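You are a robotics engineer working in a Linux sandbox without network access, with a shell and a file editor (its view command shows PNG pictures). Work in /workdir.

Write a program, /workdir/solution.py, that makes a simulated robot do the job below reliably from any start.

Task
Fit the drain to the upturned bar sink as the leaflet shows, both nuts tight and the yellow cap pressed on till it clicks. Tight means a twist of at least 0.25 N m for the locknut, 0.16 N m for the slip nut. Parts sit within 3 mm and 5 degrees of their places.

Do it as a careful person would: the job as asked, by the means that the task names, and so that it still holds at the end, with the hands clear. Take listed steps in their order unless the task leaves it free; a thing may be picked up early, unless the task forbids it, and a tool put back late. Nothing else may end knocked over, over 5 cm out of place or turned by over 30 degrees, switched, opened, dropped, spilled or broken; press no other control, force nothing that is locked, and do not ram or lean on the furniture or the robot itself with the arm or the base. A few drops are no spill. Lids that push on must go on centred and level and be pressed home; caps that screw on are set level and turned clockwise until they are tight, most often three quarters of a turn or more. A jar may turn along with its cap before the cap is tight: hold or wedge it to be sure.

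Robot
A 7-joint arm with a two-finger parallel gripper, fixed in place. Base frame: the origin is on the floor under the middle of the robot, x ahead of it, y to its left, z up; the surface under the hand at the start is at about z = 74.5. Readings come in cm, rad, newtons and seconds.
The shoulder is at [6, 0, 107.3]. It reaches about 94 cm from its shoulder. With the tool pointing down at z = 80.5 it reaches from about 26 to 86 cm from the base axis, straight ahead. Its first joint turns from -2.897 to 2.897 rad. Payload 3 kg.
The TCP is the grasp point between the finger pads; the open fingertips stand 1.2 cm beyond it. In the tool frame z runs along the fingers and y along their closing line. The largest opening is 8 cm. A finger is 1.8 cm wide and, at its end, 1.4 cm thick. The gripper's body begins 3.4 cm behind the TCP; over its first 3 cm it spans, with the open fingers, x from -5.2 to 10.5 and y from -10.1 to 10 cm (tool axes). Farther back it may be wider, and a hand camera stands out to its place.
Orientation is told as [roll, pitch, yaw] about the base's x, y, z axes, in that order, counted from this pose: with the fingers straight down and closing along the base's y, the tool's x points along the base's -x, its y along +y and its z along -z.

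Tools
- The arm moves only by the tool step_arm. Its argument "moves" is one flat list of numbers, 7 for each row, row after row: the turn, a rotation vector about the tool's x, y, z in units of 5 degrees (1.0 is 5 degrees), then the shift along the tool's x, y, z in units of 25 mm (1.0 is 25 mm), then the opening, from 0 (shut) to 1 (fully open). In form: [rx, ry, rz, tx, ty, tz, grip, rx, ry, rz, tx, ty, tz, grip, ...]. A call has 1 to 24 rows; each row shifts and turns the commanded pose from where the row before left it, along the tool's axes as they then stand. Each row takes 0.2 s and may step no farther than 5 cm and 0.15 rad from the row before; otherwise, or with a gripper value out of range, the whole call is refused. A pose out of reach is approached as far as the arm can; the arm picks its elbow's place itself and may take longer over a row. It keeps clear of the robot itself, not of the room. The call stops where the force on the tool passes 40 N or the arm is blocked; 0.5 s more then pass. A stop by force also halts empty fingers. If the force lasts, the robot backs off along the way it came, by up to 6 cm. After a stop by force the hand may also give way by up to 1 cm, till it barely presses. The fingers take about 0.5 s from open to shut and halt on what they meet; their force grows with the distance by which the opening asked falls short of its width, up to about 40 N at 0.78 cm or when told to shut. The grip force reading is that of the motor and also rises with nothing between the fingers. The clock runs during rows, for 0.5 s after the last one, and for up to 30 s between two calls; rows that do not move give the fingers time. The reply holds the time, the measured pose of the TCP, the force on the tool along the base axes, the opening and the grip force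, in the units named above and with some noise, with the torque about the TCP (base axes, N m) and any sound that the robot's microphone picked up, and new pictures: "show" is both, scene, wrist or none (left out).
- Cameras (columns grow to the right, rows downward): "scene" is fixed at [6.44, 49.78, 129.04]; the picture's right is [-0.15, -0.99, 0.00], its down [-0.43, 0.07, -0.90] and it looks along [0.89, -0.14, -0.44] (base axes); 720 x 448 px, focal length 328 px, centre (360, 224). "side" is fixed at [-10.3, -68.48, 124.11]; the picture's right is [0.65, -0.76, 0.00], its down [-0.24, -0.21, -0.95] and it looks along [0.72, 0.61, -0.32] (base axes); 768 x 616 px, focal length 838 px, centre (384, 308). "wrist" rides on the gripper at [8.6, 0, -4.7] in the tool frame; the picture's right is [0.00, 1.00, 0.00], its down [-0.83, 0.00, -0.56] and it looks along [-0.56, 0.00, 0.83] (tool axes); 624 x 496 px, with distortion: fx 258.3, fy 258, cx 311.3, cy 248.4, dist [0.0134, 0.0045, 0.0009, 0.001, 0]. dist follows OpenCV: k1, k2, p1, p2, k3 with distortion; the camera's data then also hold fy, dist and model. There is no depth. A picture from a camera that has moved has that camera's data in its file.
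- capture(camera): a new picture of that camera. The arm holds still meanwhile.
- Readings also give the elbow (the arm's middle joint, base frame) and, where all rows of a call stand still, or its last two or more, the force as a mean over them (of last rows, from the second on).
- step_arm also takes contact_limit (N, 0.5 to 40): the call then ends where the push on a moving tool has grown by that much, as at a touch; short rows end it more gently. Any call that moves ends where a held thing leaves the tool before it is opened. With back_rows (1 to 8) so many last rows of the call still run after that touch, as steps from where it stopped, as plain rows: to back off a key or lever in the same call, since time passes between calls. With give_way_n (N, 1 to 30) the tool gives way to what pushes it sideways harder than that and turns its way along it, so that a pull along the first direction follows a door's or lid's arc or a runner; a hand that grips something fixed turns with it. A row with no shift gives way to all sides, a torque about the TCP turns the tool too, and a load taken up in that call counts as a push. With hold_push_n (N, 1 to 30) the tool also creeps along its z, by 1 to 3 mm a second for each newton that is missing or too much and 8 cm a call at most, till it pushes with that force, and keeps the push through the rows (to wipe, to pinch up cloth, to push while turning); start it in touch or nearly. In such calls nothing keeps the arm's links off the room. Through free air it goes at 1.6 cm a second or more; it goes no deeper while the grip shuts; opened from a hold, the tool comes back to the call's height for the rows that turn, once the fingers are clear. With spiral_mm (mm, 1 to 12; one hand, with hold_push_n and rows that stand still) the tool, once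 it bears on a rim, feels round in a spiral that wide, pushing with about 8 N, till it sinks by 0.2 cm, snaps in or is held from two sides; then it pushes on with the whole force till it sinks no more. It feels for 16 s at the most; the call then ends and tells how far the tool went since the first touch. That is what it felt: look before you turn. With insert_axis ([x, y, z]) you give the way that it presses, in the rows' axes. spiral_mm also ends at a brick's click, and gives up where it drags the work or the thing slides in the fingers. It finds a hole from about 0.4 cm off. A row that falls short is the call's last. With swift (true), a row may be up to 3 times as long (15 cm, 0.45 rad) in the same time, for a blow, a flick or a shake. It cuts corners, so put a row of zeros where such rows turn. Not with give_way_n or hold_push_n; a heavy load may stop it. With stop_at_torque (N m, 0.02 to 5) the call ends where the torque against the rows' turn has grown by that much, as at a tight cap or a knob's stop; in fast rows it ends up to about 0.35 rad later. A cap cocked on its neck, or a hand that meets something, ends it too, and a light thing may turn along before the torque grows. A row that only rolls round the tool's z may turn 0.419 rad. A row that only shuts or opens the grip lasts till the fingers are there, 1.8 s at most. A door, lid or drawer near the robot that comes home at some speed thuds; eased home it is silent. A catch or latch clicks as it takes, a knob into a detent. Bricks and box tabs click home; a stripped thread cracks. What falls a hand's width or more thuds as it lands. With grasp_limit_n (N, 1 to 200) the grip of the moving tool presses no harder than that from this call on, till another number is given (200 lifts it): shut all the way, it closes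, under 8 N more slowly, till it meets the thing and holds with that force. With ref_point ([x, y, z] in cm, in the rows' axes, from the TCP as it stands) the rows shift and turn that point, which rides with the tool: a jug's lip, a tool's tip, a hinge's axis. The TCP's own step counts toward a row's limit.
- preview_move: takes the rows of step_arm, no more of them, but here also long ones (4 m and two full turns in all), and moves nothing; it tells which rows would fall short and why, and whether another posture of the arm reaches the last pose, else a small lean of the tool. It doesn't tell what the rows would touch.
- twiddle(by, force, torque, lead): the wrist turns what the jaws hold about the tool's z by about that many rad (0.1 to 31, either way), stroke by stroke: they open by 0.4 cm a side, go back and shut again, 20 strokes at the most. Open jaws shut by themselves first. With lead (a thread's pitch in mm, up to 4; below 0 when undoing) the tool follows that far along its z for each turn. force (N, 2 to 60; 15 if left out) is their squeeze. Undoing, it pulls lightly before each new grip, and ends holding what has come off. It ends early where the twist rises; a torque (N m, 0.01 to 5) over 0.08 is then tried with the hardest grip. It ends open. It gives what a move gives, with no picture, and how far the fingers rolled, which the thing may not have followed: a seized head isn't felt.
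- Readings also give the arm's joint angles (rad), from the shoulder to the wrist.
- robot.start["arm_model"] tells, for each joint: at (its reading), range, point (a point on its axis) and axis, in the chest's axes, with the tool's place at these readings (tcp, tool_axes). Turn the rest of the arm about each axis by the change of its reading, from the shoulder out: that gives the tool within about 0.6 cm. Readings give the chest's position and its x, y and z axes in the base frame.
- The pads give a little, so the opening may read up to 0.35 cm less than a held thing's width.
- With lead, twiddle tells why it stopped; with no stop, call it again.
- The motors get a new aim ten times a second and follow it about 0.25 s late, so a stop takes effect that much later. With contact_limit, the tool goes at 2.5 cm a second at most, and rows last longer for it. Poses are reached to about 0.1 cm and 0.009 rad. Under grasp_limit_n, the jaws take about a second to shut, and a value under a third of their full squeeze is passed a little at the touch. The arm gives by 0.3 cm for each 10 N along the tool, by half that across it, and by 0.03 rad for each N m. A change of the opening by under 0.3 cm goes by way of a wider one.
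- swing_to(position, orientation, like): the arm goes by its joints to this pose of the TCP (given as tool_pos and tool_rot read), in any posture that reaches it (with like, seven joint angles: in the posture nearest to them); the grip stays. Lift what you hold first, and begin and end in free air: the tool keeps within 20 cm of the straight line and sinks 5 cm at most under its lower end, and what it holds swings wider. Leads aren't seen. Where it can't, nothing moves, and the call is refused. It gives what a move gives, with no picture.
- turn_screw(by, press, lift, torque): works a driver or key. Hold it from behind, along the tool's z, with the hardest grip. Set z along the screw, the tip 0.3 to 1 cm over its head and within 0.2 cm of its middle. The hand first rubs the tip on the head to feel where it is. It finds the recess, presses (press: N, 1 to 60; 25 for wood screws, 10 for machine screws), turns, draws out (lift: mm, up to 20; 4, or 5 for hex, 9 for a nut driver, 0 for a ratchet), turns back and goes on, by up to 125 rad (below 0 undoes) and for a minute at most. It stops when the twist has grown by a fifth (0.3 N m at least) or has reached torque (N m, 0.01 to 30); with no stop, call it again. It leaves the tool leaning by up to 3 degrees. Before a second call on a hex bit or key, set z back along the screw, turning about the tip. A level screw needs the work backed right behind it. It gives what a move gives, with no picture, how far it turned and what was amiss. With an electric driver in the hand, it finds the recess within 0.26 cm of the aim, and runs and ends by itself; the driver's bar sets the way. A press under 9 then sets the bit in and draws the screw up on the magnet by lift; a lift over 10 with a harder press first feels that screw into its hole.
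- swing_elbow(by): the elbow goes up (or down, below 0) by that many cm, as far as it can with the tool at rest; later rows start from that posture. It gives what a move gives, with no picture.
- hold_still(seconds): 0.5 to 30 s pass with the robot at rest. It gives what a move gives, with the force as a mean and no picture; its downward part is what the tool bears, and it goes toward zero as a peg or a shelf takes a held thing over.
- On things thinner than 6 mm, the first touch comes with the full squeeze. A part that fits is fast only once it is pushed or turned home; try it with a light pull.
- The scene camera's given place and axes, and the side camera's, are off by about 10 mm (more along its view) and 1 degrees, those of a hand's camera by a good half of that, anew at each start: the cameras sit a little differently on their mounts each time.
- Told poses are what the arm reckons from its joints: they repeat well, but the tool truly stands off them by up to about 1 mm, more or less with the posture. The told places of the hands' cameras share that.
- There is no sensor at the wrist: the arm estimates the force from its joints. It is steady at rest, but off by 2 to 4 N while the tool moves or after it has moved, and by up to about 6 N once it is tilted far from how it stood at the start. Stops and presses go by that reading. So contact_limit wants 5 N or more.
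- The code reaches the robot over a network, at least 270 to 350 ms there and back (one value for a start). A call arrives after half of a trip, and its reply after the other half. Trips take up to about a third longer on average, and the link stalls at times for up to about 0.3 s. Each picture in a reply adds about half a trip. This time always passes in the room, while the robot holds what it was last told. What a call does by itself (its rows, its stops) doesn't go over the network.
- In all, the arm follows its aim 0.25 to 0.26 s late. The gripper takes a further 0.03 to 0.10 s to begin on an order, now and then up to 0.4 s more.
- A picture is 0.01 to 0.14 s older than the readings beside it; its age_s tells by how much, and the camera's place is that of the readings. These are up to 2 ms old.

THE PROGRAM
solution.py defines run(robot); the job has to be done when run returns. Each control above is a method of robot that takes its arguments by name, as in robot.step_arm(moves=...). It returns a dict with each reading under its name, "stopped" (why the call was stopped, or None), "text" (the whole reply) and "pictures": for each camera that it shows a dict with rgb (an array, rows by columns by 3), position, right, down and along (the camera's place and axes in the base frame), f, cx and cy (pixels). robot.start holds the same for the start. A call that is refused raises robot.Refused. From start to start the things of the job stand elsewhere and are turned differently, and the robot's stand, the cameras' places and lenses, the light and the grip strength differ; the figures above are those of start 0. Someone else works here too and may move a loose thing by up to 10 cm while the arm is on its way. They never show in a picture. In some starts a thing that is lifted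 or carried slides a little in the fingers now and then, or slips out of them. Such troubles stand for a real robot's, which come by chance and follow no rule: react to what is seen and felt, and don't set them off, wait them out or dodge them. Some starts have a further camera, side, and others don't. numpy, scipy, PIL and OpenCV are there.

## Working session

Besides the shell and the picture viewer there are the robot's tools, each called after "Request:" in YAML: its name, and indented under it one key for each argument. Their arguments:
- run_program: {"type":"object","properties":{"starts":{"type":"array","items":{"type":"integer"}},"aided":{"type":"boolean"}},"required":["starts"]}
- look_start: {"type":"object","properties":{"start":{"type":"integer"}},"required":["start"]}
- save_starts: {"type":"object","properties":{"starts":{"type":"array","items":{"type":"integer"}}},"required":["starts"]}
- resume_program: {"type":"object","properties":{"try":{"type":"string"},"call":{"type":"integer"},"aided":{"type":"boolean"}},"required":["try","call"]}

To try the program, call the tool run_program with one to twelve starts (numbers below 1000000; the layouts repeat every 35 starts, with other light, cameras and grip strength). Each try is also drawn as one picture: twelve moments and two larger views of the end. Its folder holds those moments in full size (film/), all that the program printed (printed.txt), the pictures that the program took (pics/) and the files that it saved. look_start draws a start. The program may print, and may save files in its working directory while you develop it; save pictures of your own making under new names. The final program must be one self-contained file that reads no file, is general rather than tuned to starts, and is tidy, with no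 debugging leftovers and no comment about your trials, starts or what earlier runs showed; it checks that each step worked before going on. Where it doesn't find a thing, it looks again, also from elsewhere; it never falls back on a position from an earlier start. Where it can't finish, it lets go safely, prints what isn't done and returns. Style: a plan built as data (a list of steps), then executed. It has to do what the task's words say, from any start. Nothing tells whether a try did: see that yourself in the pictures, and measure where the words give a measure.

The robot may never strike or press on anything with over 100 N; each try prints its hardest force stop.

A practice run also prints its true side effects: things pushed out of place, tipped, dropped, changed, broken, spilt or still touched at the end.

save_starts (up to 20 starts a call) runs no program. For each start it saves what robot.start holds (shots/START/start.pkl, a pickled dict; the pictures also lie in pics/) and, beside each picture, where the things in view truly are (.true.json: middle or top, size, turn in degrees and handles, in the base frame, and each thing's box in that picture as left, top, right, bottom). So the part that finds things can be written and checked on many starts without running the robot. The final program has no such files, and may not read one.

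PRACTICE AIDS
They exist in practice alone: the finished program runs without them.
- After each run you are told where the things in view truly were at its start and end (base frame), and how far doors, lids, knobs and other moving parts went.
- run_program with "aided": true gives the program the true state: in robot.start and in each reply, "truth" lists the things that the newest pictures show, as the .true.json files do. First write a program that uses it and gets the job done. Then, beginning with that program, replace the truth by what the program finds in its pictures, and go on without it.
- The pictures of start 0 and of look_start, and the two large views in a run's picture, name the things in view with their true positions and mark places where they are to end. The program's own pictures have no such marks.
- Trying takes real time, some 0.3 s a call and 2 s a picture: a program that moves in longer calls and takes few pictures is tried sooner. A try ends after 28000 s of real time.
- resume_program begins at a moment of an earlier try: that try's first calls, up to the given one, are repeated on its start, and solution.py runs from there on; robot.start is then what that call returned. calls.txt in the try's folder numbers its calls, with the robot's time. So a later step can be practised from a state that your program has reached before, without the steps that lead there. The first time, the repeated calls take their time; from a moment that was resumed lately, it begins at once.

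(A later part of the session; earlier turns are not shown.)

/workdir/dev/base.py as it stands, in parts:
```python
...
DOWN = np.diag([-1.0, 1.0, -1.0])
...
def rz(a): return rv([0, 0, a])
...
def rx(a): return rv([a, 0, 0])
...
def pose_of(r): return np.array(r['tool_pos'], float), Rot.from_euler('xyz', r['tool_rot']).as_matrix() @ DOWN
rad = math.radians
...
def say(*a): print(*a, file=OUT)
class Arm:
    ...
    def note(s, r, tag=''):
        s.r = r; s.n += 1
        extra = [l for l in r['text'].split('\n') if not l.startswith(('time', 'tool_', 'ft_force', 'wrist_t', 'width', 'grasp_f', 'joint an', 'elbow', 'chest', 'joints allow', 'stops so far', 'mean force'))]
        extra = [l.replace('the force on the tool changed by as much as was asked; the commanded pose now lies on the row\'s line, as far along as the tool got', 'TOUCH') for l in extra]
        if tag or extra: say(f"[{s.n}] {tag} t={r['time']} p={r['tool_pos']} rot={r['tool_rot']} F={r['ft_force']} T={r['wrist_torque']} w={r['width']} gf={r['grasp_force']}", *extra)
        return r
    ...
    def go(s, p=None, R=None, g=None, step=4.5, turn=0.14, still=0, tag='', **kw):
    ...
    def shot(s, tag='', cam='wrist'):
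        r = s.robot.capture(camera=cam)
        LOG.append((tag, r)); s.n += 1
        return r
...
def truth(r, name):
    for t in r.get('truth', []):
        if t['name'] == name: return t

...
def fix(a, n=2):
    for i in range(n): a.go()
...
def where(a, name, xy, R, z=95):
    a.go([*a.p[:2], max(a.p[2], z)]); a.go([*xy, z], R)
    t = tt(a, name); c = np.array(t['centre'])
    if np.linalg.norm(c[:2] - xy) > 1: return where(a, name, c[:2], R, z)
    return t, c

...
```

Request:
run_program:
  starts: [0,35,70,105,140,175,210,245]
  aided: true

```text
start 0: the program ran to its end; ended at 21 s after 13 calls; force stops 0; side effects: none; picture: runs/022_start0/film.png
truly, at the start (base frame, cm): rubber gasket middle [59.5, 12.0, 76.6], turned -90.0 degrees; friction ring middle [69.0, 12.0, 76.6], turned -90.0 degrees; flanged washer middle [67.6, -35.8, 76.3], turned 136.0 degrees; tailpiece middle [75.2, -37.3, 79.9], turned 100.0 degrees; locknut middle [46.9, 5.1, 75.0], turned -107.0 degrees; slip nut middle [50.3, -21.1, 75.4], turned -10.0 degrees; test cap middle [59.3, -37.2, 76.5], turned 70.0 degrees
truly, at the end (base frame, cm): rubber gasket middle [59.5, 12.1, 76.6], turned -89.0 degrees; friction ring middle [69.0, 12.0, 76.6], turned -90.0 degrees; flanged washer middle [67.6, -35.8, 76.3], turned 136.0 degrees; tailpiece middle [75.2, -37.3, 79.9], turned 100.0 degrees; locknut middle [46.9, 5.1, 75.0], turned -107.0 degrees; slip nut middle [50.3, -21.1, 75.4], turned -10.0 degrees; test cap middle [59.3, -37.2, 76.5], turned 70.0 degrees; bar sink middle [67.0, -7.0, 82.9], turned -90.0 degrees; sink jig board middle [67.0, -7.0, 75.7], turned -90.0 degrees; drain leaflet middle [93.4, 26.0, 87.8], turned -92.0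 degrees; legs jig board middle [64.5, -7.0, 41.6], turned -90.0 degrees

start 35: the program ran to its end; ended at 106 s after 71 calls; force stops 0; side effects: none; picture: runs/022_start35/film.png
truly, at the start (base frame, cm): rubber gasket middle [59.5, 12.0, 76.6], turned -90.0 degrees; friction ring middle [69.0, 12.0, 76.6], turned -90.0 degrees; flanged washer middle [67.6, -35.8, 76.3], turned 136.0 degrees; tailpiece middle [75.2, -37.3, 79.9], turned 100.0 degrees; locknut middle [46.9, 5.1, 75.0], turned -107.0 degrees; slip nut middle [50.3, -21.1, 75.4], turned -10.0 degrees; test cap middle [59.3, -37.2, 76.5], turned 70.0 degrees; bar sink middle [67.0, -7.0, 82.9], turned -90.0 degrees
truly, at the end (base frame, cm): rubber gasket middle [58.1, 9.5, 76.4], turned 43.0 degrees; friction ring middle [69.0, 12.0, 76.6], turned -90.0 degrees; flanged washer middle [67.6, -35.8, 76.3], turned 137.0 degrees; tailpiece middle [75.2, -37.3, 79.9], turned 100.0 degrees; locknut middle [46.9, 5.1, 75.0], turned -107.0 degrees; slip nut middle [50.3, -21.1, 75.4], turned -10.0 degrees; test cap middle [59.3, -37.2, 76.5], turned 70.0 degrees; bar sink middle [67.0, -7.0, 82.9], turned -90.0 degrees; sink jig board middle [67.0, -7.0, 75.7], turned -90.0 degrees; drain leaflet middle [93.4, 26.0, 87.8], turned -92.0 degrees

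start 70: the program ran to its end; ended at 47 s after 32 calls; force stops 0; side effects: none; picture: runs/022_start70/film.png
truly, at the start (base frame, cm): rubber gasket middle [59.5, 12.0, 76.6], turned -90.0 degrees; friction ring middle [69.0, 12.0, 76.6], turned -90.0 degrees; flanged washer middle [67.6, -35.8, 76.3], turned 137.0 degrees; tailpiece middle [75.2, -37.3, 79.9], turned 100.0 degrees; locknut middle [46.9, 5.1, 75.0], turned -107.0 degrees; slip nut middle [50.3, -21.1, 75.4], turned -10.0 degrees; test cap middle [59.3, -37.2, 76.5], turned 70.0 degrees
truly, at the end (base frame, cm): rubber gasket middle [59.4, 12.0, 76.6], turned -91.0 degrees; friction ring middle [69.0, 12.0, 76.6], turned -90.0 degrees; tailpiece middle [75.2, -37.3, 79.9], turned 100.0 degrees; locknut middle [46.9, 5.1, 75.0], turned -107.0 degrees; slip nut middle [50.3, -21.1, 75.4], turned -10.0 degrees; test cap middle [59.3, -37.2, 76.5], turned 70.0 degrees; sink jig board middle [67.0, -7.0, 75.7], turned -90.0 degrees; bar sink middle [67.0, -7.0, 82.9], turned -90.0 degrees; drain leaflet middle [93.4, 26.1, 87.8], turned -92.0 degrees

start 105: the program ran to its end; ended at 24 s after 14 calls; force stops 0; side effects: none; picture: runs/022_start105/film.png
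truly, at the start (base frame, cm): rubber gasket middle [59.5, 12.0, 76.6], turned -90.0 degrees; friction ring middle [69.0, 12.0, 76.6], turned -90.0 degrees; flanged washer middle [67.6, -35.8, 76.3], turned 136.0 degrees; tailpiece middle [75.2, -37.3, 79.9], turned 100.0 degrees; locknut middle [46.9, 5.1, 75.0], turned -107.0 degrees; slip nut middle [50.3, -21.1, 75.4], turned -10.0 degrees; test cap middle [59.3, -37.2, 76.5], turned 70.0 degrees; bar sink middle [67.0, -7.0, 82.9], turned -90.0 degrees
truly, at the end (base frame, cm): rubber gasket middle [61.8, 7.3, 76.6], turned 132.0 degrees; friction ring middle [69.0, 12.0, 76.6], turned -90.0 degrees; flanged washer middle [67.6, -35.8, 76.3], turned 137.0 degrees; tailpiece middle [75.2, -37.3, 79.9], turned 100.0 degrees; locknut middle [46.9, 5.1, 75.0], turned -107.0 degrees; slip nut middle [50.3, -21.1, 75.4], turned -10.0 degrees; test cap middle [59.3, -37.2, 76.5], turned 70.0 degrees; bar sink middle [67.0, -7.0, 82.9], turned -90.0 degrees; sink jig board middle [67.0, -7.0, 75.7], turned -90.0 degrees; drain leaflet middle [93.4, 26.0, 87.8], turned -92.0 degrees

start 140: the program ran to its end; ended at 27 s after 17 calls; force stops 0; side effects: none; picture: runs/022_start140/film.png
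truly, at the start (base frame, cm): rubber gasket middle [59.5, 12.0, 76.6], turned -90.0 degrees; friction ring middle [69.0, 12.0, 76.6], turned -90.0 degrees; flanged washer middle [67.6, -35.8, 76.3], turned 137.0 degrees; tailpiece middle [75.2, -37.3, 79.9], turned 100.0 degrees; locknut middle [46.9, 5.1, 75.0], turned -107.0 degrees; slip nut middle [50.3, -21.1, 75.4], turned -10.0 degrees; test cap middle [59.3, -37.2, 76.5], turned 70.0 degrees; bar sink middle [67.0, -7.0, 82.9], turned -90.0 degrees; sink jig board middle [67.0, -7.0, 75.7], turned -90.0 degrees
truly, at the end (base frame, cm): rubber gasket middle [59.4, 12.0, 76.7], turned -90.0 degrees; friction ring middle [69.0, 12.0, 76.6], turned -90.0 degrees; flanged washer middle [67.6, -35.8, 76.3], turned 137.0 degrees; tailpiece middle [75.2, -37.3, 79.9], turned 100.0 degrees; locknut middle [46.9, 5.1, 75.0], turned -107.0 degrees; slip nut middle [50.3, -21.1, 75.4], turned -10.0 degrees; test cap middle [59.3, -37.2, 76.5], turned 70.0 degrees; sink jig board middle [67.0, -7.0, 75.7], turned -90.0 degrees; bar sink middle [67.0, -7.0, 82.9], turned -90.0 degrees; drain leaflet middle [93.4, 26.1, 87.8], turned -92.0 degrees; legs jig board middle [64.5, -7.0, 41.6], turned -90.0 degrees

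start 175: the program ran to its end; ended at 24 s after 14 calls; force stops 0; side effects: none; picture: runs/022_start175/film.png
truly, at the start (base frame, cm): rubber gasket middle [59.5, 12.0, 76.6], turned -90.0 degrees; friction ring middle [69.0, 12.0, 76.6], turned -90.0 degrees; flanged washer middle [67.6, -35.8, 76.3], turned 136.0 degrees; tailpiece middle [75.2, -37.3, 79.9], turned 100.0 degrees; locknut middle [46.9, 5.1, 75.0], turned -107.0 degrees; slip nut middle [50.3, -21.1, 75.4], turned -10.0 degrees; test cap middle [59.3, -37.2, 76.5], turned 70.0 degrees; bar sink middle [67.0, -7.0, 82.9], turned -90.0 degrees
truly, at the end (base frame, cm): rubber gasket middle [63.4, -0.9, 86.2], turned -79.0 degrees; friction ring middle [69.0, 12.0, 76.6], turned -90.0 degrees; flanged washer middle [67.6, -35.8, 76.3], turned 136.0 degrees; tailpiece middle [75.2, -37.3, 79.9], turned 100.0 degrees; locknut middle [46.9, 5.1, 75.0], turned -107.0 degrees; slip nut middle [50.3, -21.1, 75.4], turned -10.0 degrees; test cap middle [59.3, -37.2, 76.5], turned 70.0 degrees; bar sink middle [67.0, -7.0, 82.9], turned -90.0 degrees; sink jig board middle [67.0, -7.0, 75.7], turned -90.0 degrees; drain leaflet middle [93.4, 26.0, 87.8], turned -92.0 degrees

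start 210: the program ran to its end; ended at 78 s after 52 calls; force stops 0; side effects: none; picture: runs/022_start210/film.png
truly, at the start (base frame, cm): rubber gasket middle [59.5, 12.0, 76.6], turned -90.0 degrees; friction ring middle [69.0, 12.0, 76.6], turned -90.0 degrees; flanged washer middle [67.6, -35.8, 76.3], turned 136.0 degrees; tailpiece middle [75.2, -37.3, 79.9], turned 100.0 degrees; locknut middle [46.9, 5.1, 75.0], turned -107.0 degrees; slip nut middle [50.3, -21.1, 75.4], turned -10.0 degrees; test cap middle [59.3, -37.2, 76.5], turned 70.0 degrees; bar sink middle [67.0, -7.0, 82.9], turned -90.0 degrees
truly, at the end (base frame, cm): rubber gasket middle [61.5, 6.7, 76.5], turned -113.0 degrees; friction ring middle [69.0, 12.0, 76.6], turned -90.0 degrees; flanged washer middle [67.6, -35.8, 76.3], turned 136.0 degrees; tailpiece middle [75.2, -37.3, 79.9], turned 100.0 degrees; locknut middle [46.9, 5.1, 75.0], turned -107.0 degrees; slip nut middle [50.3, -21.1, 75.4], turned -10.0 degrees; test cap middle [59.3, -37.2, 76.5], turned 70.0 degrees; bar sink middle [67.0, -7.0, 82.9], turned -90.0 degrees; sink jig board middle [67.0, -7.0, 75.7], turned -90.0 degrees; drain leaflet middle [93.4, 26.0, 87.8], turned -92.0 degrees

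start 245: the program ran to its end; ended at 122 s after 81 calls; force stops 0; side effects: none; picture: runs/022_start245/film.png
truly, at the start (base frame, cm): rubber gasket middle [59.5, 12.0, 76.6], turned -90.0 degrees; friction ring middle [69.0, 12.0, 76.6], turned -90.0 degrees; flanged washer middle [67.6, -35.8, 76.3], turned 136.0 degrees; tailpiece middle [75.2, -37.3, 79.9], turned 100.0 degrees; locknut middle [46.9, 5.1, 75.0], turned -107.0 degrees; slip nut middle [50.3, -21.1, 75.4], turned -10.0 degrees; test cap middle [59.3, -37.2, 76.5], turned 70.0 degrees; bar sink middle [67.0, -7.0, 82.9], turned -90.0 degrees
truly, at the end (base frame, cm): rubber gasket middle [59.6, 12.0, 76.6], turned -78.0 degrees; friction ring middle [69.0, 12.0, 76.6], turned -90.0 degrees; flanged washer middle [67.6, -35.8, 76.3], turned 136.0 degrees; tailpiece middle [75.2, -37.3, 79.9], turned 100.0 degrees; locknut middle [46.9, 5.1, 75.0], turned -107.0 degrees; slip nut middle [50.3, -21.1, 75.4], turned -10.0 degrees; test cap middle [59.3, -37.2, 76.5], turned 70.0 degrees; bar sink middle [67.0, -7.0, 82.9], turned -90.0 degrees; sink jig board middle [67.0, -7.0, 75.7], turned -90.0 degrees; drain leaflet middle [93.4, 26.0, 87.8], turned -92.0 degrees
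```

```bash
cd /workdir; for d in runs/022_*; do echo == $d; grep RES $d/out.txt | cut -c1-250; done
```

```text
== runs/022_start0
RES V0 touch 77.84 f 4.3 z 77.83 F [-1.8, 0.4, 5.6] w 0.56 gf 9.7 [0.65, 0.0] stopped in row 2: the held thing left the tool; the commanded pose is now the measured one ([76.5, 76.8], 0) 80.79
== runs/022_start105
RES V3 touch 77.85 f 4.5 z 77.85 F [-0.2, 1.0, 3.9] w 0.53 gf 23.8 [0.53, 0.53, 0.0] stopped in row 5: the held thing left the tool; the commanded pose is now the measured one ([75.4, 77.9], 164) 94.96
== runs/022_start140
RES V0 touch 77.92 f 5.1 z 77.92 F [1.9, -2.4, 5.1] w 0.54 gf 12.2 [0.54, 0.54, 0.54, 0.54, 0.54, 0.25] None ([76.5, 76.8], 0) 79.07
== runs/022_start175
RES V1 touch 77.86 f 3.2 z 77.87 F [-0.5, 0.4, 3.7] w 0.5 gf 28.6 [0.34, 0.32, 0.0] stopped in row 5: the held thing left the tool; the commanded pose is now the measured one ([86.1, 86.4], 0) 94.87
== runs/022_start210
RES V2 touch 77.86 f 3.5 z 77.87 F [-0.8, -2.6, 4.4] w 0.57 gf 8.9 [0.57, 0.57, 0.57, 0.57, 0.57, 0.57] None ([77.6, 78.0], 0) 79.0
RES V3 touch 77.86 f 3.6 z 77.86 F [-0.6, -1.0, 3.7] w 0.53 gf 26.1 [0.53, 0.53, 0.53, 0.53, 0.53, 0.53] None ([77.7, 78.2], 1) 79.1
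RES V0 touch 77.87 f 2.8 z 77.87 F [-0.7, 0.2, 3.0] w 0.57 gf 9.2 [0.57, 0.57, 0.0] stopped in row 4: the held thing left the tool; the commanded pose is now the measured one ([75.4, 77.6], 13) 94.95
== runs/022_start245
RES V3 touch 77.79 f 1.7 z 77.79 F [-1.9, -0.8, 3.0] w 0.49 gf 35.1 [0.32, 0.32, 0.32, 0.32, 0.32, 0.32] None ([77.2, 78.4], 7) 78.98
RES V0 touch 77.79 f 1.6 z 77.79 F [0.0, 0.1, 3.6] w 0.55 gf 11.4 [0.55, 0.55, 0.55, 0.55, 0.55, 0.55] None ([77.8, 78.2], 1) 79.08
RES V1 touch 77.78 f 2.1 z 77.8 F [-1.0, -0.4, 2.3] w 0.53 gf 21.8 [0.53, 0.53, 0.53, 0.53, 0.53, 0.53] None ([77.8, 78.4], 3) 79.0
RES V2 touch 77.78 f 2.0 z 77.79 F [-1.5, 0.2, 1.7] w 0.55 gf 10.8 [0.55, 0.55, 0.55, 0.55, 0.55, 0.55] None ([77.8, 78.2], 1) 79.12
== runs/022_start35
RES V1 touch 77.87 f 1.9 z 77.92 F [0.7, -0.6, 1.7] w 0.55 gf 20.3 [0.55, 0.55, 0.55, 0.55, 0.55, 0.55] None ([77.6, 78.0], 0) 79.02
RES V2 touch 77.9 f 2.8 z 77.9 F [-0.9, -0.9, 3.0] w 0.55 gf 11.3 [0.55, 0.55, 0.55, 0.55, 0.55, 0.55] None ([77.6, 78.1], 1) 79.02
RES V3 touch 77.88 f 3.1 z 77.88 F [-0.5, -0.8, 3.8] w 0.51 gf 33.6 [0.51, 0.51, 0.51, 0.51, 0.51, 0.51] None ([77.6, 78.1], 2) 79.04
RES V0 touch 77.88 f 4.2 z 77.88 F [-1.8, -0.7, 4.9] w 0.55 gf 11.2 [0.55, 0.39, 0.0] stopped in row 4: the held thing left the tool; the commanded pose is now the measured one ([75.5, 77.4], 12) 95.04
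== runs/022_start70
RES V2 touch 77.89 f 1.2 z 77.91 F [0.2, 0.0, 2.4] w 0.59 gf 8.7 [0.59, 0.59, 0.59, 0.59, 0.59, 0.59] None ([77.7, 78.1], 2) 79.05
RES V3 touch 77.92 f 1.7 z 77.92 F [0.4, -0.6, 1.3] w 0.55 gf 20.3 [0.0, 0.0] stopped in row 1: the held thing left the tool; the commanded pose is now the measured one ([76.5, 76.8], 0) 79.51
```

```bash
cd /workdir; for n in 003 004 005 006 007 008; do echo == $n; (cat runs/${n}_start0/out.txt runs/${n}_start0/printed.txt 2>/dev/null) | sed -e 's/rot=\[[^]]*\] //; s/T=\[[^]]*\] //' | cut -c1-190 | head -22; done
```

```text
== 003
/workdir/runs/003_start0 ['.link', 'solution.py', 'printed.txt', 'pics']
dict_keys(['stopped', 'text', 'time', 'tool_pos', 'tool_rot', 'ft_force', 'wrist_torque', 'width', 'grasp_force', 'joint angles', 'elbow', 'chest position', 'chest axes', 'truth', 'pictures'
[{'name': 'rubber gasket', 'centre': [59.5, 12.0, 76.6], 'size': [5.8, 5.8, 0.3], 'yaw': -90.0, 'tilt': 0, 'foot_top_z': [76.5, 76.8]}, {'name': 'friction ring', 'centre': [69.0, 12.0, 76.6]
[1] leaf t=1.5 p=[56.03, 21.93, 105.05] F=[-2.2, -0.2, 1.6] w=8.0 gf=0.0 stop=None
       ["joints allow a turn about the tool's z of: [1.571, -4.014]"]
[2] leaf t=3.5 p=[67.95, 22.02, 100.02] F=[-3.0, 0.3, 2.1] w=8.0 gf=0.1 stop=None
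       ["joints allow a turn about the tool's z of: [2.443, -4.712]"]
dict_keys(['stopped', 'text', 'taken', 'truth', 'pictures']) taken
[3]  t=6.0 p=[60.03, 12.04, 105.03] F=[0.7, 0.5, 0.6] w=8.0 gf=0.1 stop=None
       ["joints allow a turn about the tool's z of: [1.745, -3.84]"]
[4]  t=8.7 p=[67.03, -6.93, 105.09] F=[-1.3, -0.7, 0.8] w=8.0 gf=0.0 stop=None
       ["joints allow a turn about the tool's z of: [2.269, -3.491]"]
[{'name': 'rubber gasket', 'centre': [59.5, 12.0, 76.6], 'size': [5.8, 5.8, 0.3], 'yaw': -90.0, 'tilt': 0, 'foot_top_z': [76.5, 76.8]}, {'name': 'friction ring', 'centre': [69.0, 12.0, 76.6]
[5]  t=11.4 p=[66.98, -7.12, 95.94] F=[-1.0, -0.3, 2.8] w=8.0 gf=0.1 stop=None
       ["joints allow a turn about the tool's z of: [2.793, -3.665]"]
[6]  t=13.1 p=[67.02, -7.03, 92.57] F=[-1.2, 1.7, 1.5] w=8.0 gf=0.1 stop=None
       ["joints allow a turn about the tool's z of: [2.793, -3.665]"]
[7]  t=15.9 p=[66.96, -6.98, 100.01] F=[-1.9, 0.2, -0.8] w=8.0 gf=0.1 stop=None
       ["joints allow a turn about the tool's z of: [2.269, -3.491]"]
[8]  t=19.6 p=[61.03, -6.98, 90.93] F=[1.7, -0.3, 3.2] w=8.0 gf=0.1 stop=None
       ["joints allow a turn about the tool's z of: [5.061, -2.443]"]
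[9]  t=22.9 p=[59.97, -7.04, 100.08] F=[-1.4, 0.9, 0.1] w=8.0 gf=0.1 stop=None
== 004
[1]  t=2.5 p=[59.54, 11.95, 94.88] F=[-2.5, -0.7, 1.4] w=7.6 gf=0.0 stop=None
[2]  t=4.5 p=[59.4, 12.04, 80.21] F=[-1.1, 0.4, 2.1] w=7.6 gf=0.1 stop=stopped in row 4: the force on the tool passed its limit at 40 N (the readings are from after the stop); the commanded 
       ['stops so far: 1, the hardest at 40 N', 'stopped in row 4: the force on the tool passed its limit at 40 N (the readings are from after the stop); the commanded pose is now the measur
[3]  t=5.9 p=[59.49, 12.35, 79.38] F=[-1.8, 2.1, 7.1] w=7.6 gf=0.0 stop=stopped in row 3: the force on the tool passed its limit at 40 N (the readings are from after the stop); the commanded
       ['stops so far: 2, the hardest at 40 N', 'stopped in row 3: the force on the tool passed its limit at 40 N (the readings are from after the stop); the commanded pose is now the measur
[4] fix t=6.9 p=[59.5, 12.36, 79.4] F=[-0.3, 1.3, 2.1] w=7.6 gf=0.0 stop=None
       ['mean force: [-0.14, 0.94, 2.31]', 'stops so far: 2, the hardest at 40 N']
[5] grip t=9.2 p=[59.51, 12.32, 79.41] F=[-0.9, 0.1, 2.2] w=4.88 gf=0.0 stop=None
       ['mean force: [-0.96, 0.68, 1.9]', 'stops so far: 2, the hardest at 40 N']
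   TRUTH rubber gasket ([59.5, 12.0, 76.6], -90.0, 0, [76.5, 76.8])
[6]  t=10.9 p=[59.5, 12.04, 80.0] F=[-2.6, 1.8, 1.5] w=2.48 gf=0.2 stop=None
       ['stops so far: 2, the hardest at 40 N']
   TRUTH rubber gasket ([59.5, 12.0, 76.6], -90.0, 0, [76.5, 76.8])
[7]  t=13.3 p=[59.46, 11.88, 95.04] F=[-0.9, 1.5, 1.6] w=0.0 gf=28.9 stop=None
       ['stops so far: 2, the hardest at 40 N']
[8]  t=15.2 p=[67.07, -6.95, 94.93] F=[-1.9, 0.8, 0.9] w=0.0 gf=29.3 stop=None
       ['stops so far: 2, the hardest at 40 N']
[9]  t=16.9 p=[66.97, -7.07, 91.5] F=[0.2, 0.7, 1.9] w=0.0 gf=29.0 stop=None
       ['stops so far: 2, the hardest at 40 N']
[10] fix t=18.0 p=[67.07, -6.94, 91.5] F=[-2.5, 1.9, 1.9] w=0.0 gf=29.4 stop=None
       ['stops so far: 2, the hardest at 40 N']
   TRUTH rubber gasket ([59.5, 12.0, 76.6], -90.0, 0, [76.5, 76.8])
== 005
[5] grip t=9.7 p=[59.48, 12.05, 77.32] F=[-1.6, -0.3, 1.9] w=5.1 gf=9.9
   TRUTH rubber gasket ([59.5, 12.0, 76.8], -90.0, 0, [76.6, 76.9])
[7] lift t=12.1 p=[59.47, 12.02, 80.04] F=[-1.3, -0.6, 1.1] w=3.41 gf=0.0 stopped in row 3: the held thing left the tool; the commanded pose is now the measured one
   TRUTH rubber gasket ([59.5, 12.0, 76.6], -89.0, 0, [76.5, 76.8])
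   TRUTH rubber gasket ([59.5, 12.0, 76.6], -89.0, 0, [76.5, 76.8])
[14] down t=21.0 p=[66.99, -7.01, 91.13] F=[-2.4, -1.0, 3.5] w=0.0 gf=22.0 stopped in row 1: TOUCH
   TRUTH rubber gasket ([59.5, 12.0, 76.6], -89.0, 0, [76.5, 76.8])
   TRUTH rubber gasket ([59.5, 12.0, 76.6], -89.0, 0, [76.5, 76.8])
   TRUTH rubber gasket ([59.5, 12.0, 76.6], -89.0, 0, [76.5, 76.8])
[21]  t=33.8 p=[69.02, 12.19, 92.44] F=[-2.4, -0.7, 1.3] w=0.72 gf=0.0 stopped in row 3: the force on the tool passed its limit at 40 N (the readings are from after the stop); the commanded 
[22]  t=36.3 p=[69.15, 11.97, 88.39] F=[-3.6, -0.5, 6.4] w=7.63 gf=0.0 stopped in row 8: the force on the tool passed its limit at 51 N (the readings are from after the stop); the commanded 
[24] grip t=39.7 p=[69.12, 12.0, 88.48] F=[-2.6, 0.0, 6.0] w=7.31 gf=2.3
   TRUTH friction ring ([69.0, 12.0, 76.6], -90.0, 0, [76.5, 76.7])
[26] lift t=41.8 p=[69.2, 12.03, 88.53] F=[-1.4, 0.8, 4.4] w=7.19 gf=8.7 stopped in row 4: the force on the tool passed its limit at 44 N (the readings are from after the stop); the commande
   TRUTH friction ring ([69.0, 12.0, 76.6], -90.0, 0, [76.5, 76.7])
   TRUTH friction ring ([69.0, 12.0, 76.6], -90.0, 0, [76.5, 76.7])
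[33] down t=51.2 p=[67.03, -6.98, 87.62] F=[-0.8, 0.7, 2.7] w=0.0 gf=16.7
   TRUTH friction ring ([69.0, 12.0, 76.6], -90.0, 0, [76.5, 76.7])
   TRUTH friction ring ([69.0, 12.0, 76.6], -90.0, 0, [76.5, 76.7])
   TRUTH friction ring ([69.0, 12.0, 76.6], -90.0, 0, [76.5, 76.7])
   TRUTH locknut ([43.3, 12.2, 75.0], -110.0, 0, [74.5, 75.5])
[44] grip t=66.3 p=[46.9, 5.1, 75.89] F=[-1.1, 1.0, 1.9] w=3.5 gf=0.1
== 006
[5] grip 5.8 t=9.3 p=[59.51, 11.99, 77.32] F=[-0.9, 0.4, 1.7] w=5.82 gf=1.2
   TRUTH rubber gasket ([59.5, 12.0, 76.7], -90.0, 0, [76.5, 76.9])
[7] lift t=11.7 p=[59.49, 11.95, 79.45] F=[-1.9, -0.8, 1.1] w=5.82 gf=1.1
   TRUTH rubber gasket ([59.5, 11.9, 78.8], -90.0, 0, [78.7, 79.0])
[14] grip 5.7 t=21.0 p=[59.5, 11.96, 77.39] F=[-1.3, -0.1, 2.2] w=5.69 gf=0.9
   TRUTH rubber gasket ([59.6, 12.0, 76.6], -87.0, 0, [76.5, 76.8])
[16] lift t=22.9 p=[59.51, 11.96, 77.79] F=[-2.1, 0.2, 0.9] w=5.69 gf=0.8 stopped in row 3: the held thing left the tool; the commanded pose is now the measured one
   TRUTH rubber gasket ([59.6, 12.1, 76.7], -81.0, 0, [76.5, 76.8])
[21] grip 5.6 t=29.2 p=[59.5, 11.94, 77.36] F=[-0.8, -0.8, 1.2] w=5.63 gf=2.0
   TRUTH rubber gasket ([59.5, 12.0, 76.7], -80.0, 0, [76.5, 76.8])
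[23] lift t=31.7 p=[59.47, 12.02, 79.5] F=[-1.2, 0.5, 0.0] w=5.58 gf=0.0
   TRUTH rubber gasket ([59.5, 12.1, 76.6], -78.0, 0, [76.5, 76.8])
[28] grip 5.5 t=38.4 p=[59.51, 12.01, 77.27] F=[-1.5, 0.5, 1.1] w=5.53 gf=1.8
   TRUTH rubber gasket ([59.6, 12.1, 76.7], -79.0, 0, [76.5, 76.8])
[30] lift t=40.7 p=[59.44, 12.01, 79.5] F=[-1.5, 0.1, -0.3] w=5.5 gf=1.3
   TRUTH rubber gasket ([59.5, 12.1, 76.6], -79.0, 0, [76.5, 76.8])
[35] grip 5.35 t=48.2 p=[59.44, 12.02, 77.35] F=[-1.2, 1.0, 0.9] w=5.15 gf=0.5
   TRUTH rubber gasket ([59.5, 12.0, 76.6], -79.0, 0, [76.5, 76.8])
[37] lift t=50.6 p=[59.46, 12.0, 79.52] F=[-2.3, -1.1, -1.3] w=5.32 gf=0.0
   TRUTH rubber gasket ([59.5, 12.0, 76.6], -79.0, 0, [76.5, 76.8])
[45] grip 5.8 t=62.2 p=[69.01, 12.01, 77.24] F=[-1.5, -0.8, 1.5] w=5.82 gf=0.5
   TRUTH friction ring ([69.0, 12.0, 76.8], -90.0, 4, [76.5, 77.1])
== 007
77.0 5.86 [59.48, 12.02, 77.02] 5.9 0.2 [59.6, 12.0, 76.6] -90.0 0 -> 5.9 0.0 [59.5, 12.0, 76.6] -90.0 0
77.0 5.8 [59.49, 11.99, 77.02] 5.81 0.6 [59.5, 12.0, 76.8] -90.0 2 -> 5.81 0.7 [59.5, 12.0, 79.3] -89.0 2
[26]  t=38.3 p=[59.45, 12.0, 77.26] F=[-1.1, 0.2, 1.9] w=5.75 gf=1.7 stopped in row 3: the held thing left the tool; the commanded pose is now the measured one
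77.0 5.74 [59.45, 12.02, 77.08] 5.79 3.2 [59.5, 12.1, 76.6] -90.0 0 -> 5.75 1.7 [59.5, 12.1, 76.6] -90.0 0
77.0 5.68 [59.51, 12.01, 77.1] 5.71 0.4 [59.6, 12.1, 76.7] -90.0 0 -> 5.69 0.1 [59.5, 12.1, 76.6] -91.0 0
77.0 5.55 [59.58, 11.99, 76.94] 5.53 1.1 [59.6, 12.0, 76.7] -95.0 2 -> 5.51 0.1 [59.5, 11.9, 76.6] -98.0 0
77.3 5.86 [59.58, 12.01, 77.36] 5.92 0.1 [59.6, 11.9, 76.6] -98.0 0 -> 5.92 0.0 [59.6, 11.9, 76.6] -98.0 0
77.3 5.8 [59.53, 11.98, 77.32] 5.81 0.0 [59.6, 11.9, 76.6] -98.0 0 -> 5.81 0.0 [59.6, 11.9, 76.6] -98.0 0
77.3 5.74 [59.42, 12.03, 77.32] 5.75 2.2 [59.5, 11.9, 76.7] -99.0 1 -> 5.71 0.0 [59.5, 11.9, 76.6] -101.0 0
[74]  t=109.3 p=[59.45, 11.99, 77.45] F=[-1.0, 0.8, 1.3] w=5.68 gf=2.2 stopped in row 3: the held thing left the tool; the commanded pose is now the measured one
77.3 5.68 [59.47, 11.99, 77.28] 5.67 1.5 [59.5, 11.9, 76.6] -101.0 0 -> 5.68 2.2 [59.5, 11.9, 76.6] -101.0 0
[82]  t=120.5 p=[59.53, 12.01, 78.62] F=[-2.6, -0.9, 1.6] w=5.56 gf=0.1 stopped in row 9: the held thing left the tool; the commanded pose is now the measured one
77.3 5.55 [59.52, 12.01, 77.34] 5.66 4.3 [59.6, 11.9, 76.6] -101.0 0 -> 5.56 0.1 [59.6, 11.9, 76.6] -101.0 0
77.55 5.86 [59.48, 12.0, 77.55] 5.86 0.0 [59.6, 11.9, 76.6] -101.0 0 -> 5.86 0.1 [59.6, 11.9, 76.6] -101.0 0
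77.55 5.8 [59.51, 12.04, 77.53] 5.76 0.0 [59.6, 11.9, 76.6] -101.0 0 -> 5.76 0.1 [59.6, 11.9, 76.6] -101.0 0
77.55 5.74 [59.55, 11.92, 77.59] 5.76 0.0 [59.6, 11.9, 76.6] -101.0 0 -> 5.76 0.1 [59.6, 11.9, 76.6] -101.0 0
77.55 5.68 [59.46, 11.96, 77.59] 5.69 0.6 [59.5, 11.9, 76.7] -101.0 0 -> 5.71 1.9 [59.5, 12.0, 78.6] -101.0 0
77.55 5.55 [59.52, 11.97, 77.45] 5.53 0.8 [59.6, 11.9, 76.7] -101.0 0 -> 5.51 0.1 [59.6, 12.0, 76.6] -101.0 0
== 008
lifted after 0
   TRUTH rubber gasket ([62.1, 19.4, 75.8], -90.0, 0, [75.7, 76.0])
5.7 [62.11, 19.45, 77.02] 5.73 0.5 [62.2, 19.5, 75.8] -89.0 0 [5.8, 5.8, 0.3] -> 5.71 0.0 [62.0, 19.5, 75.8] -86.0 0 [62.0, 19.5, 75.8]
5.5 [62.0, 19.43, 76.96] 5.53 0.9 [62.0, 19.4, 75.8] -85.0 0 [5.8, 5.8, 0.3] -> 5.51 0.1 [62.0, 19.4, 75.8] -81.0 0 [62.0, 19.4, 75.8]
5.3 [61.93, 19.43, 76.93] 5.29 1.5 [62.0, 19.4, 75.8] -79.0 0 [5.8, 5.8, 0.3] -> 5.26 0.1 [62.1, 19.4, 75.8] -79.0 0 [62.1, 19.4, 75.8]
5.0 [62.14, 19.41, 76.93] 5.01 2.2 [62.2, 19.4, 75.9] -79.0 0 [5.8, 5.8, 0.3] -> 4.97 0.0 [62.2, 19.4, 75.8] -79.0 0 [62.2, 19.4, 75.8]
4.5 [62.22, 19.37, 76.92] 4.49 1.2 [62.3, 19.4, 75.8] -78.0 0 [5.8, 5.8, 0.3] -> 4.47 0.1 [62.3, 19.4, 75.8] -78.0 0 [62.3, 19.4, 75.8]
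4.0 [62.35, 19.34, 76.99] 4.03 1.4 [62.4, 19.3, 75.8] -79.0 0 [5.8, 5.8, 0.3] -> 3.99 0.0 [62.4, 19.3, 75.8] -79.0 0 [62.4, 19.3, 75.8]
[82]  t=112.2 p=[62.57, 19.28, 77.74] F=[-1.7, 0.6, 0.6] w=3.22 gf=0.1 stopped in row 4: the held thing left the tool; the commanded pose is now the measured one
1 [62.57, 19.3, 76.92] 3.98 2.4 [62.6, 19.3, 75.8] -79.0 0 [5.8, 5.8, 0.3] -> 3.22 0.1 [62.6, 19.3, 75.8] -79.0 0 [62.6, 19.3, 75.8]
2 [60.77, 19.22, 76.97] 3.38 1.5 [60.8, 19.4, 75.8] -79.0 0 [5.8, 5.8, 0.3] -> 2.92 3.5 [60.9, 19.3, 77.3] -79.0 1 [60.9, 19.3, 77.3]
3 [60.81, 19.33, 76.94] 2.89 3.3 [60.8, 19.4, 75.8] -79.0 0 [5.8, 5.8, 0.3] -> 2.89 3.8 [60.9, 19.5, 77.4] -79.0 1 [60.9, 19.5, 77.4]
```

```bash
cd /workdir; cat > dev/e9.py <<'E'
import os
def rel(a, d, n=1, still=0, tag='', **kw):
    p, R = pose_of(a.r)
    rows = [0, 0, 0, *(R.T @ np.array(d, float) / n / 2.5), a.g] * n + [0, 0, 0, 0, 0, 0, a.g] * still
    r = a.note(a.robot.step_arm(moves=[float(x) for x in rows], **kw), tag); a.p = pose_of(r)[0]
    return r
def seq(a, robot):
    k = int(os.getcwd().split('start')[-1]) // 35
    R = rz(rad(-90)) @ DOWN
    name, c0 = 'rubber gasket', np.array([59.5, 12]); c1 = np.array([62., 19.5])
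    off = np.array([-2.62, 0])
    a.go([*a.p[:2], 110], R); t, c = where(a, name, c0, R); c = c[:2]; a.go(g=0.2)
    for i in range(24):
        v = (k + i // 2) % 4
        peg = np.linalg.norm(c - c0) < 0.5
        zt = 77.85 if peg else t['foot_top_z'][0] + 1.2
        a.go([*c + off, zt + 0.45]); fix(a, 1)
        for j in range(3):
            r = rel(a, [0, 0, -0.9], 6, contact_limit=7)
            if r['tool_pos'][2] < zt + 0.08: break
        z = r['tool_pos'][2]
        r = rel(a, [0, 0, -0.08], 1, 2); f = r['ft_force'][2]
        if v == 0: a.g = 0; r = rel(a, [0, 0, 0], 1, 5, grasp_limit_n=10)
        if v == 1: a.g = 0.055; r = rel(a, [0, 0, 0], 1, 5, grasp_limit_n=200)
        if v == 2: a.g = 0.04; r = rel(a, [0, 0, 0], 1, 5, grasp_limit_n=200)
        if v == 3: a.g = 0.02; r = rel(a, [0, 0, 0], 1, 5, grasp_limit_n=200)
        s = f"{'peg' if peg else 'flat'} V{v} touch {z} f {f} w {r['width']} gf {r['grasp_force']}"
        r = rel(a, [0, 0, 1.5], 3); w = [r['width']]
        for p in [[*c1 + off, 90], [52, 22, 81], [64, 22, 82], [52, 22, 81], [*c1 + off, 79]]:
            if r['stopped']: break
            r = a.go(p); w.append(r['width'])
        ok = not r['stopped'] and w[-1] > 0.45
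        say('RES', 'ok' if ok else 'BAD', s, w)
        if not r['stopped']:
            fix(a, 1); t = truth(a.shot(), name)
            a.go(a.p + [*((c0 if i % 2 else c1) - t['centre'][:2]), 0]); a.go([*a.p[:2], 78.0 if i % 2 else 77.2], step=0.3)
        a.go(g=0.2, still=3); a.go([*a.p[:2], 86])
        t = truth(a.shot(), name)
        if t is None: return
        c = np.array(t['centre'][:2])
        if 3 < t['tilt'] < 177: say('RES not back', t); return
E
cat dev/base.py dev/e9.py > solution.py
```

```text
(no output)
```

Request:
run_program:
  starts: [0,35,70,105]
  aided: true

```text
start 0: the program ran to its end; ended at 277 s after 187 calls; force stops 0; side effects: none; picture: runs/023_start0/film.png
truly, at the start (base frame, cm): rubber gasket middle [59.5, 12.0, 76.6], turned -90.0 degrees; friction ring middle [69.0, 12.0, 76.6], turned -90.0 degrees; flanged washer middle [67.6, -35.8, 76.3], turned 136.0 degrees; tailpiece middle [75.2, -37.3, 79.9], turned 100.0 degrees; locknut middle [46.9, 5.1, 75.0], turned -107.0 degrees; slip nut middle [50.3, -21.1, 75.4], turned -10.0 degrees; test cap middle [59.3, -37.2, 76.5], turned 70.0 degrees
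truly, at the end (base frame, cm): rubber gasket middle [56.0, 24.2, 75.8], turned -30.0 degrees; friction ring middle [69.0, 12.0, 76.6], turned -90.0 degrees; flanged washer middle [67.6, -35.8, 76.3], turned 136.0 degrees; tailpiece middle [75.2, -37.3, 79.9], turned 100.0 degrees; locknut middle [46.9, 5.1, 75.0], turned -107.0 degrees; slip nut middle [50.3, -21.1, 75.4], turned -10.0 degrees; test cap middle [59.3, -37.2, 76.5], turned 70.0 degrees; bar sink middle [67.0, -7.0, 82.9], turned -90.0 degrees; sink jig board middle [67.0, -7.0, 75.7], turned -90.0 degrees; drain leaflet middle [93.4, 26.0, 87.8], turned -92.0 degrees

start 35: the program ran to its end; ended at 179 s after 119 calls; force stops 0; side effects: none; picture: runs/023_start35/film.png
truly, at the start (base frame, cm): rubber gasket middle [59.5, 12.0, 76.6], turned -90.0 degrees; friction ring middle [69.0, 12.0, 76.6], turned -90.0 degrees; flanged washer middle [67.6, -35.8, 76.3], turned 136.0 degrees; tailpiece middle [75.2, -37.3, 79.9], turned 100.0 degrees; locknut middle [46.9, 5.1, 75.0], turned -107.0 degrees; slip nut middle [50.3, -21.1, 75.4], turned -10.0 degrees; test cap middle [59.3, -37.2, 76.5], turned 70.0 degrees; bar sink middle [67.0, -7.0, 82.9], turned -90.0 degrees
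truly, at the end (base frame, cm): rubber gasket middle [59.7, 14.7, 76.5], turned -71.0 degrees; friction ring middle [69.0, 12.0, 76.6], turned -90.0 degrees; flanged washer middle [67.6, -35.8, 76.3], turned 137.0 degrees; tailpiece middle [75.2, -37.3, 79.9], turned 100.0 degrees; locknut middle [46.9, 5.1, 75.0], turned -107.0 degrees; slip nut middle [50.3, -21.1, 75.4], turned -10.0 degrees; test cap middle [59.3, -37.2, 76.5], turned 70.0 degrees; bar sink middle [67.0, -7.0, 82.9], turned -90.0 degrees; sink jig board middle [67.0, -7.0, 75.7], turned -90.0 degrees; drain leaflet middle [93.4, 26.0, 87.8], turned -92.0 degrees

start 70: the program ran to its end; ended at 84 s after 57 calls; force stops 0; side effects: none; picture: runs/023_start70/film.png
truly, at the start (base frame, cm): rubber gasket middle [59.5, 12.0, 76.6], turned -90.0 degrees; friction ring middle [69.0, 12.0, 76.6], turned -90.0 degrees; flanged washer middle [67.6, -35.8, 76.3], turned 137.0 degrees; tailpiece middle [75.2, -37.3, 79.9], turned 100.0 degrees; locknut middle [46.9, 5.1, 75.0], turned -107.0 degrees; slip nut middle [50.3, -21.1, 75.4], turned -10.0 degrees; test cap middle [59.3, -37.2, 76.5], turned 70.0 degrees
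truly, at the end (base frame, cm): rubber gasket middle [67.6, 25.3, 75.5], turned -74.0 degrees; friction ring middle [69.0, 12.0, 76.6], turned -90.0 degrees; flanged washer middle [67.6, -35.8, 76.3], turned 137.0 degrees; tailpiece middle [75.2, -37.3, 79.9], turned 100.0 degrees; locknut middle [46.9, 5.1, 75.0], turned -107.0 degrees; slip nut middle [50.3, -21.1, 75.4], turned -10.0 degrees; test cap middle [59.3, -37.2, 76.5], turned 70.0 degrees; drain leaflet middle [93.4, 26.1, 87.8], turned -92.0 degrees; bar sink middle [67.0, -7.0, 82.9], turned -90.0 degrees; sink jig board middle [67.0, -7.0, 75.7], turned -90.0 degrees

start 105: the program ran to its end; ended at 25 s after 15 calls; force stops 0; side effects: none; picture: runs/023_start105/film.png
truly, at the start (base frame, cm): rubber gasket middle [59.5, 12.0, 76.6], turned -90.0 degrees; friction ring middle [69.0, 12.0, 76.6], turned -90.0 degrees; flanged washer middle [67.6, -35.8, 76.3], turned 136.0 degrees; tailpiece middle [75.2, -37.3, 79.9], turned 100.0 degrees; locknut middle [46.9, 5.1, 75.0], turned -107.0 degrees; slip nut middle [50.3, -21.1, 75.4], turned -10.0 degrees; test cap middle [59.3, -37.2, 76.5], turned 70.0 degrees; bar sink middle [67.0, -7.0, 82.9], turned -90.0 degrees
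truly, at the end (base frame, cm): rubber gasket middle [61.1, 15.9, 76.4], turned -102.0 degrees; friction ring middle [69.0, 12.0, 76.6], turned -90.0 degrees; flanged washer middle [67.6, -35.8, 76.3], turned 136.0 degrees; tailpiece middle [75.2, -37.3, 79.9], turned 100.0 degrees; locknut middle [46.9, 5.1, 75.0], turned -107.0 degrees; slip nut middle [50.3, -21.1, 75.4], turned -10.0 degrees; test cap middle [59.3, -37.2, 76.5], turned 70.0 degrees; bar sink middle [67.0, -7.0, 82.9], turned -90.0 degrees; sink jig board middle [67.0, -7.0, 75.7], turned -90.0 degrees; drain leaflet middle [93.4, 26.0, 87.8], turned -92.0 degrees
```

```bash
cd /workdir; for d in runs/023_*; do echo == $d; grep RES $d/out.txt | grep -v 'RES ok' | cut -c1-200; done; cat runs/023_*/out.txt | grep RES | awk '{print $3,$4,$2}' | sort | uniq -c
```

```text
== runs/023_start0
RES BAD flat V0 touch 76.89 f 4.2 w 0.55 gf 11.4 [0.55, 0.55, 0.55, 0.55, 0.55, 0.0]
RES BAD flat V1 touch 76.9 f 5.3 w 0.57 gf 8.9 [0.57, 0.34]
RES BAD peg V1 touch 77.86 f 4.5 w 0.57 gf 7.3 [0.57, 0.56, 0.56, 0.56, 0.56, 0.39]
RES not back {'name': 'rubber gasket', 'centre': [56.0, 24.2, 75.8], 'size': [5.8, 5.8, 0.3], 'yaw': -30.0, 'tilt': 24, 'foot_top_z': [74.0, 77.6]}
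== runs/023_start105
RES BAD peg V3 touch 77.85 f 4.6 w 0.53 gf 14.7 [0.39, 0.07]
RES not back {'name': 'rubber gasket', 'centre': [61.1, 15.9, 76.4], 'size': [5.8, 5.8, 0.3], 'yaw': -102.0, 'tilt': 11, 'foot_top_z': [75.6, 77.2]}
== runs/023_start35
RES BAD peg V1 touch 77.87 f 1.9 w 0.59 gf 6.7 [0.59, 0.59, 0.59, 0.59, 0.59, 0.39]
RES BAD peg V3 touch 77.88 f 2.4 w 0.51 gf 20.6 [0.51, 0.51, 0.51, 0.51, 0.51, 0.0]
RES BAD peg V0 touch 77.92 f 3.4 w 0.55 gf 11.2 [0.55, 0.0]
RES not back {'name': 'rubber gasket', 'centre': [59.7, 14.7, 76.5], 'size': [5.8, 5.8, 0.3], 'yaw': -71.0, 'tilt': 12, 'foot_top_z': [75.5, 77.4]}
== runs/023_start70
RES BAD peg V2 touch 77.88 f 1.3 w 0.59 gf 8.4 [0.59, 0.27]
RES BAD peg V3 touch 77.92 f 2.4 w 0.55 gf 11.5 [0.35, 0.39, 0.2]
RES BAD flat V3 touch 76.94 f 2.6 w 0.55 gf 11.6 [0.55, 0.55, 0.55, 0.55, 0.2]
RES not back {'name': 'rubber gasket', 'centre': [67.6, 25.3, 75.5], 'size': [5.8, 5.8, 0.3], 'yaw': -74.0, 'tilt': 17, 'foot_top_z': [74.3, 76.6]}
      4 back {'name': not
      1 flat V0 BAD
      1 flat V0 ok
      1 flat V1 BAD
      2 flat V1 ok
      4 flat V2 ok
      1 flat V3 BAD
      2 flat V3 ok
      1 peg V0 BAD
      2 peg V0 ok
      2 peg V1 BAD
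      1 peg V2 BAD
      1 peg V2 ok
      3 peg V3 BAD
      1 peg V3 ok
```

```bash
cd /workdir; cat > dev/e9.py <<'E'
import os
def rel(a, d, n=1, still=0, tag='', **kw):
    p, R = pose_of(a.r)
    rows = [0, 0, 0, *(R.T @ np.array(d, float) / n / 2.5), a.g] * n + [0, 0, 0, 0, 0, 0, a.g] * still
    r = a.note(a.robot.step_arm(moves=[float(x) for x in rows], **kw), tag); a.p = pose_of(r)[0]
    return r
def seq(a, robot):
    k = int(os.getcwd().split('start')[-1]) // 35
    R = rz(rad(-90)) @ DOWN
    name, c0 = 'rubber gasket', np.array([59.5, 12]); c1 = np.array([62., 19.5])
    off = np.array([-2.62, 0])
    a.go([*a.p[:2], 110], R); t, c = where(a, name, c0, R); c = c[:2]; a.go(g=0.2)
    for i in range(8):
        v = (k + i) % 2
        if np.linalg.norm(c - c0) < 0.5 and t['tilt'] < 4:
            a.go([*c + off, 78.3], R)
            for j in range(3):
                r = rel(a, [0, 0, -0.9], 6, contact_limit=7)
                if r['tool_pos'][2] < 77.93: break
            rel(a, [0, 0, -0.05]); a.g = 0.045; r = rel(a, [0, 0, 0], 1, 3, grasp_limit_n=200)
            r = rel(a, [0, 0, 0.4], 2); r = rel(a, [0, 3.9, 0], 4); w = r['width']; r = rel(a, [0, 0, -0.5], 2)
            a.go(g=0.2, still=2); t = truth(a.shot(), name); say('RES hop', w, t['centre'], t['tilt'], t['foot_top_z'])
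            c = np.array(t['centre'][:2])
        if t['tilt'] < 4 or np.linalg.norm(c - c0 - [0, 3.9]) > 1: return
        Rt = rx(rad(-11)) @ R
        a.go([*c + off, 77.6], Rt)
        r = a.go([*c + off, 76.6], step=0.2, contact_limit=7); rel(a, [0, 0, 0.05])
        a.g = 0.04 if v else 0; r = rel(a, [0, 0, 0], 1, 5, grasp_limit_n=200 if v else 15)
        s = f"V{v} touch {r['tool_pos'][2]} w {r['width']} gf {r['grasp_force']}"
        r = rel(a, [0, 0, 1.5], 3); w = [r['width']]; a.go(R=R); t = truth(a.shot(), name); s += f" dz {t['centre'][2] - a.r['tool_pos'][2]:.2f} tilt {t['tilt']}"
        for p in [[*c1 + off, 90], [52, 22, 81], [64, 22, 82], [52, 22, 81], [*c0 + off, 80]]:
            if r['stopped']: break
            r = a.go(p); w.append(r['width'])
        ok = not r['stopped'] and w[-1] > 0.45
        t = truth(a.shot(), name); s += f" dz {t['centre'][2] - a.r['tool_pos'][2]:.2f} tilt {t['tilt']}"
        say('RES', 'ok' if ok else 'BAD', s, w)
        if not r['stopped']:
            a.go(a.p + [*(c0 - t['centre'][:2]), 0]); a.go([*a.p[:2], 77.95], step=0.5)
        a.go(g=0.2, still=3); a.go([*a.p[:2], 82])
        t = truth(a.shot(), name)
        if t is None: return
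        c = np.array(t['centre'][:2]); say('RES back', t['centre'], t['tilt'])
E
cat dev/base.py dev/e9.py > solution.py
```

```text
(no output)
```

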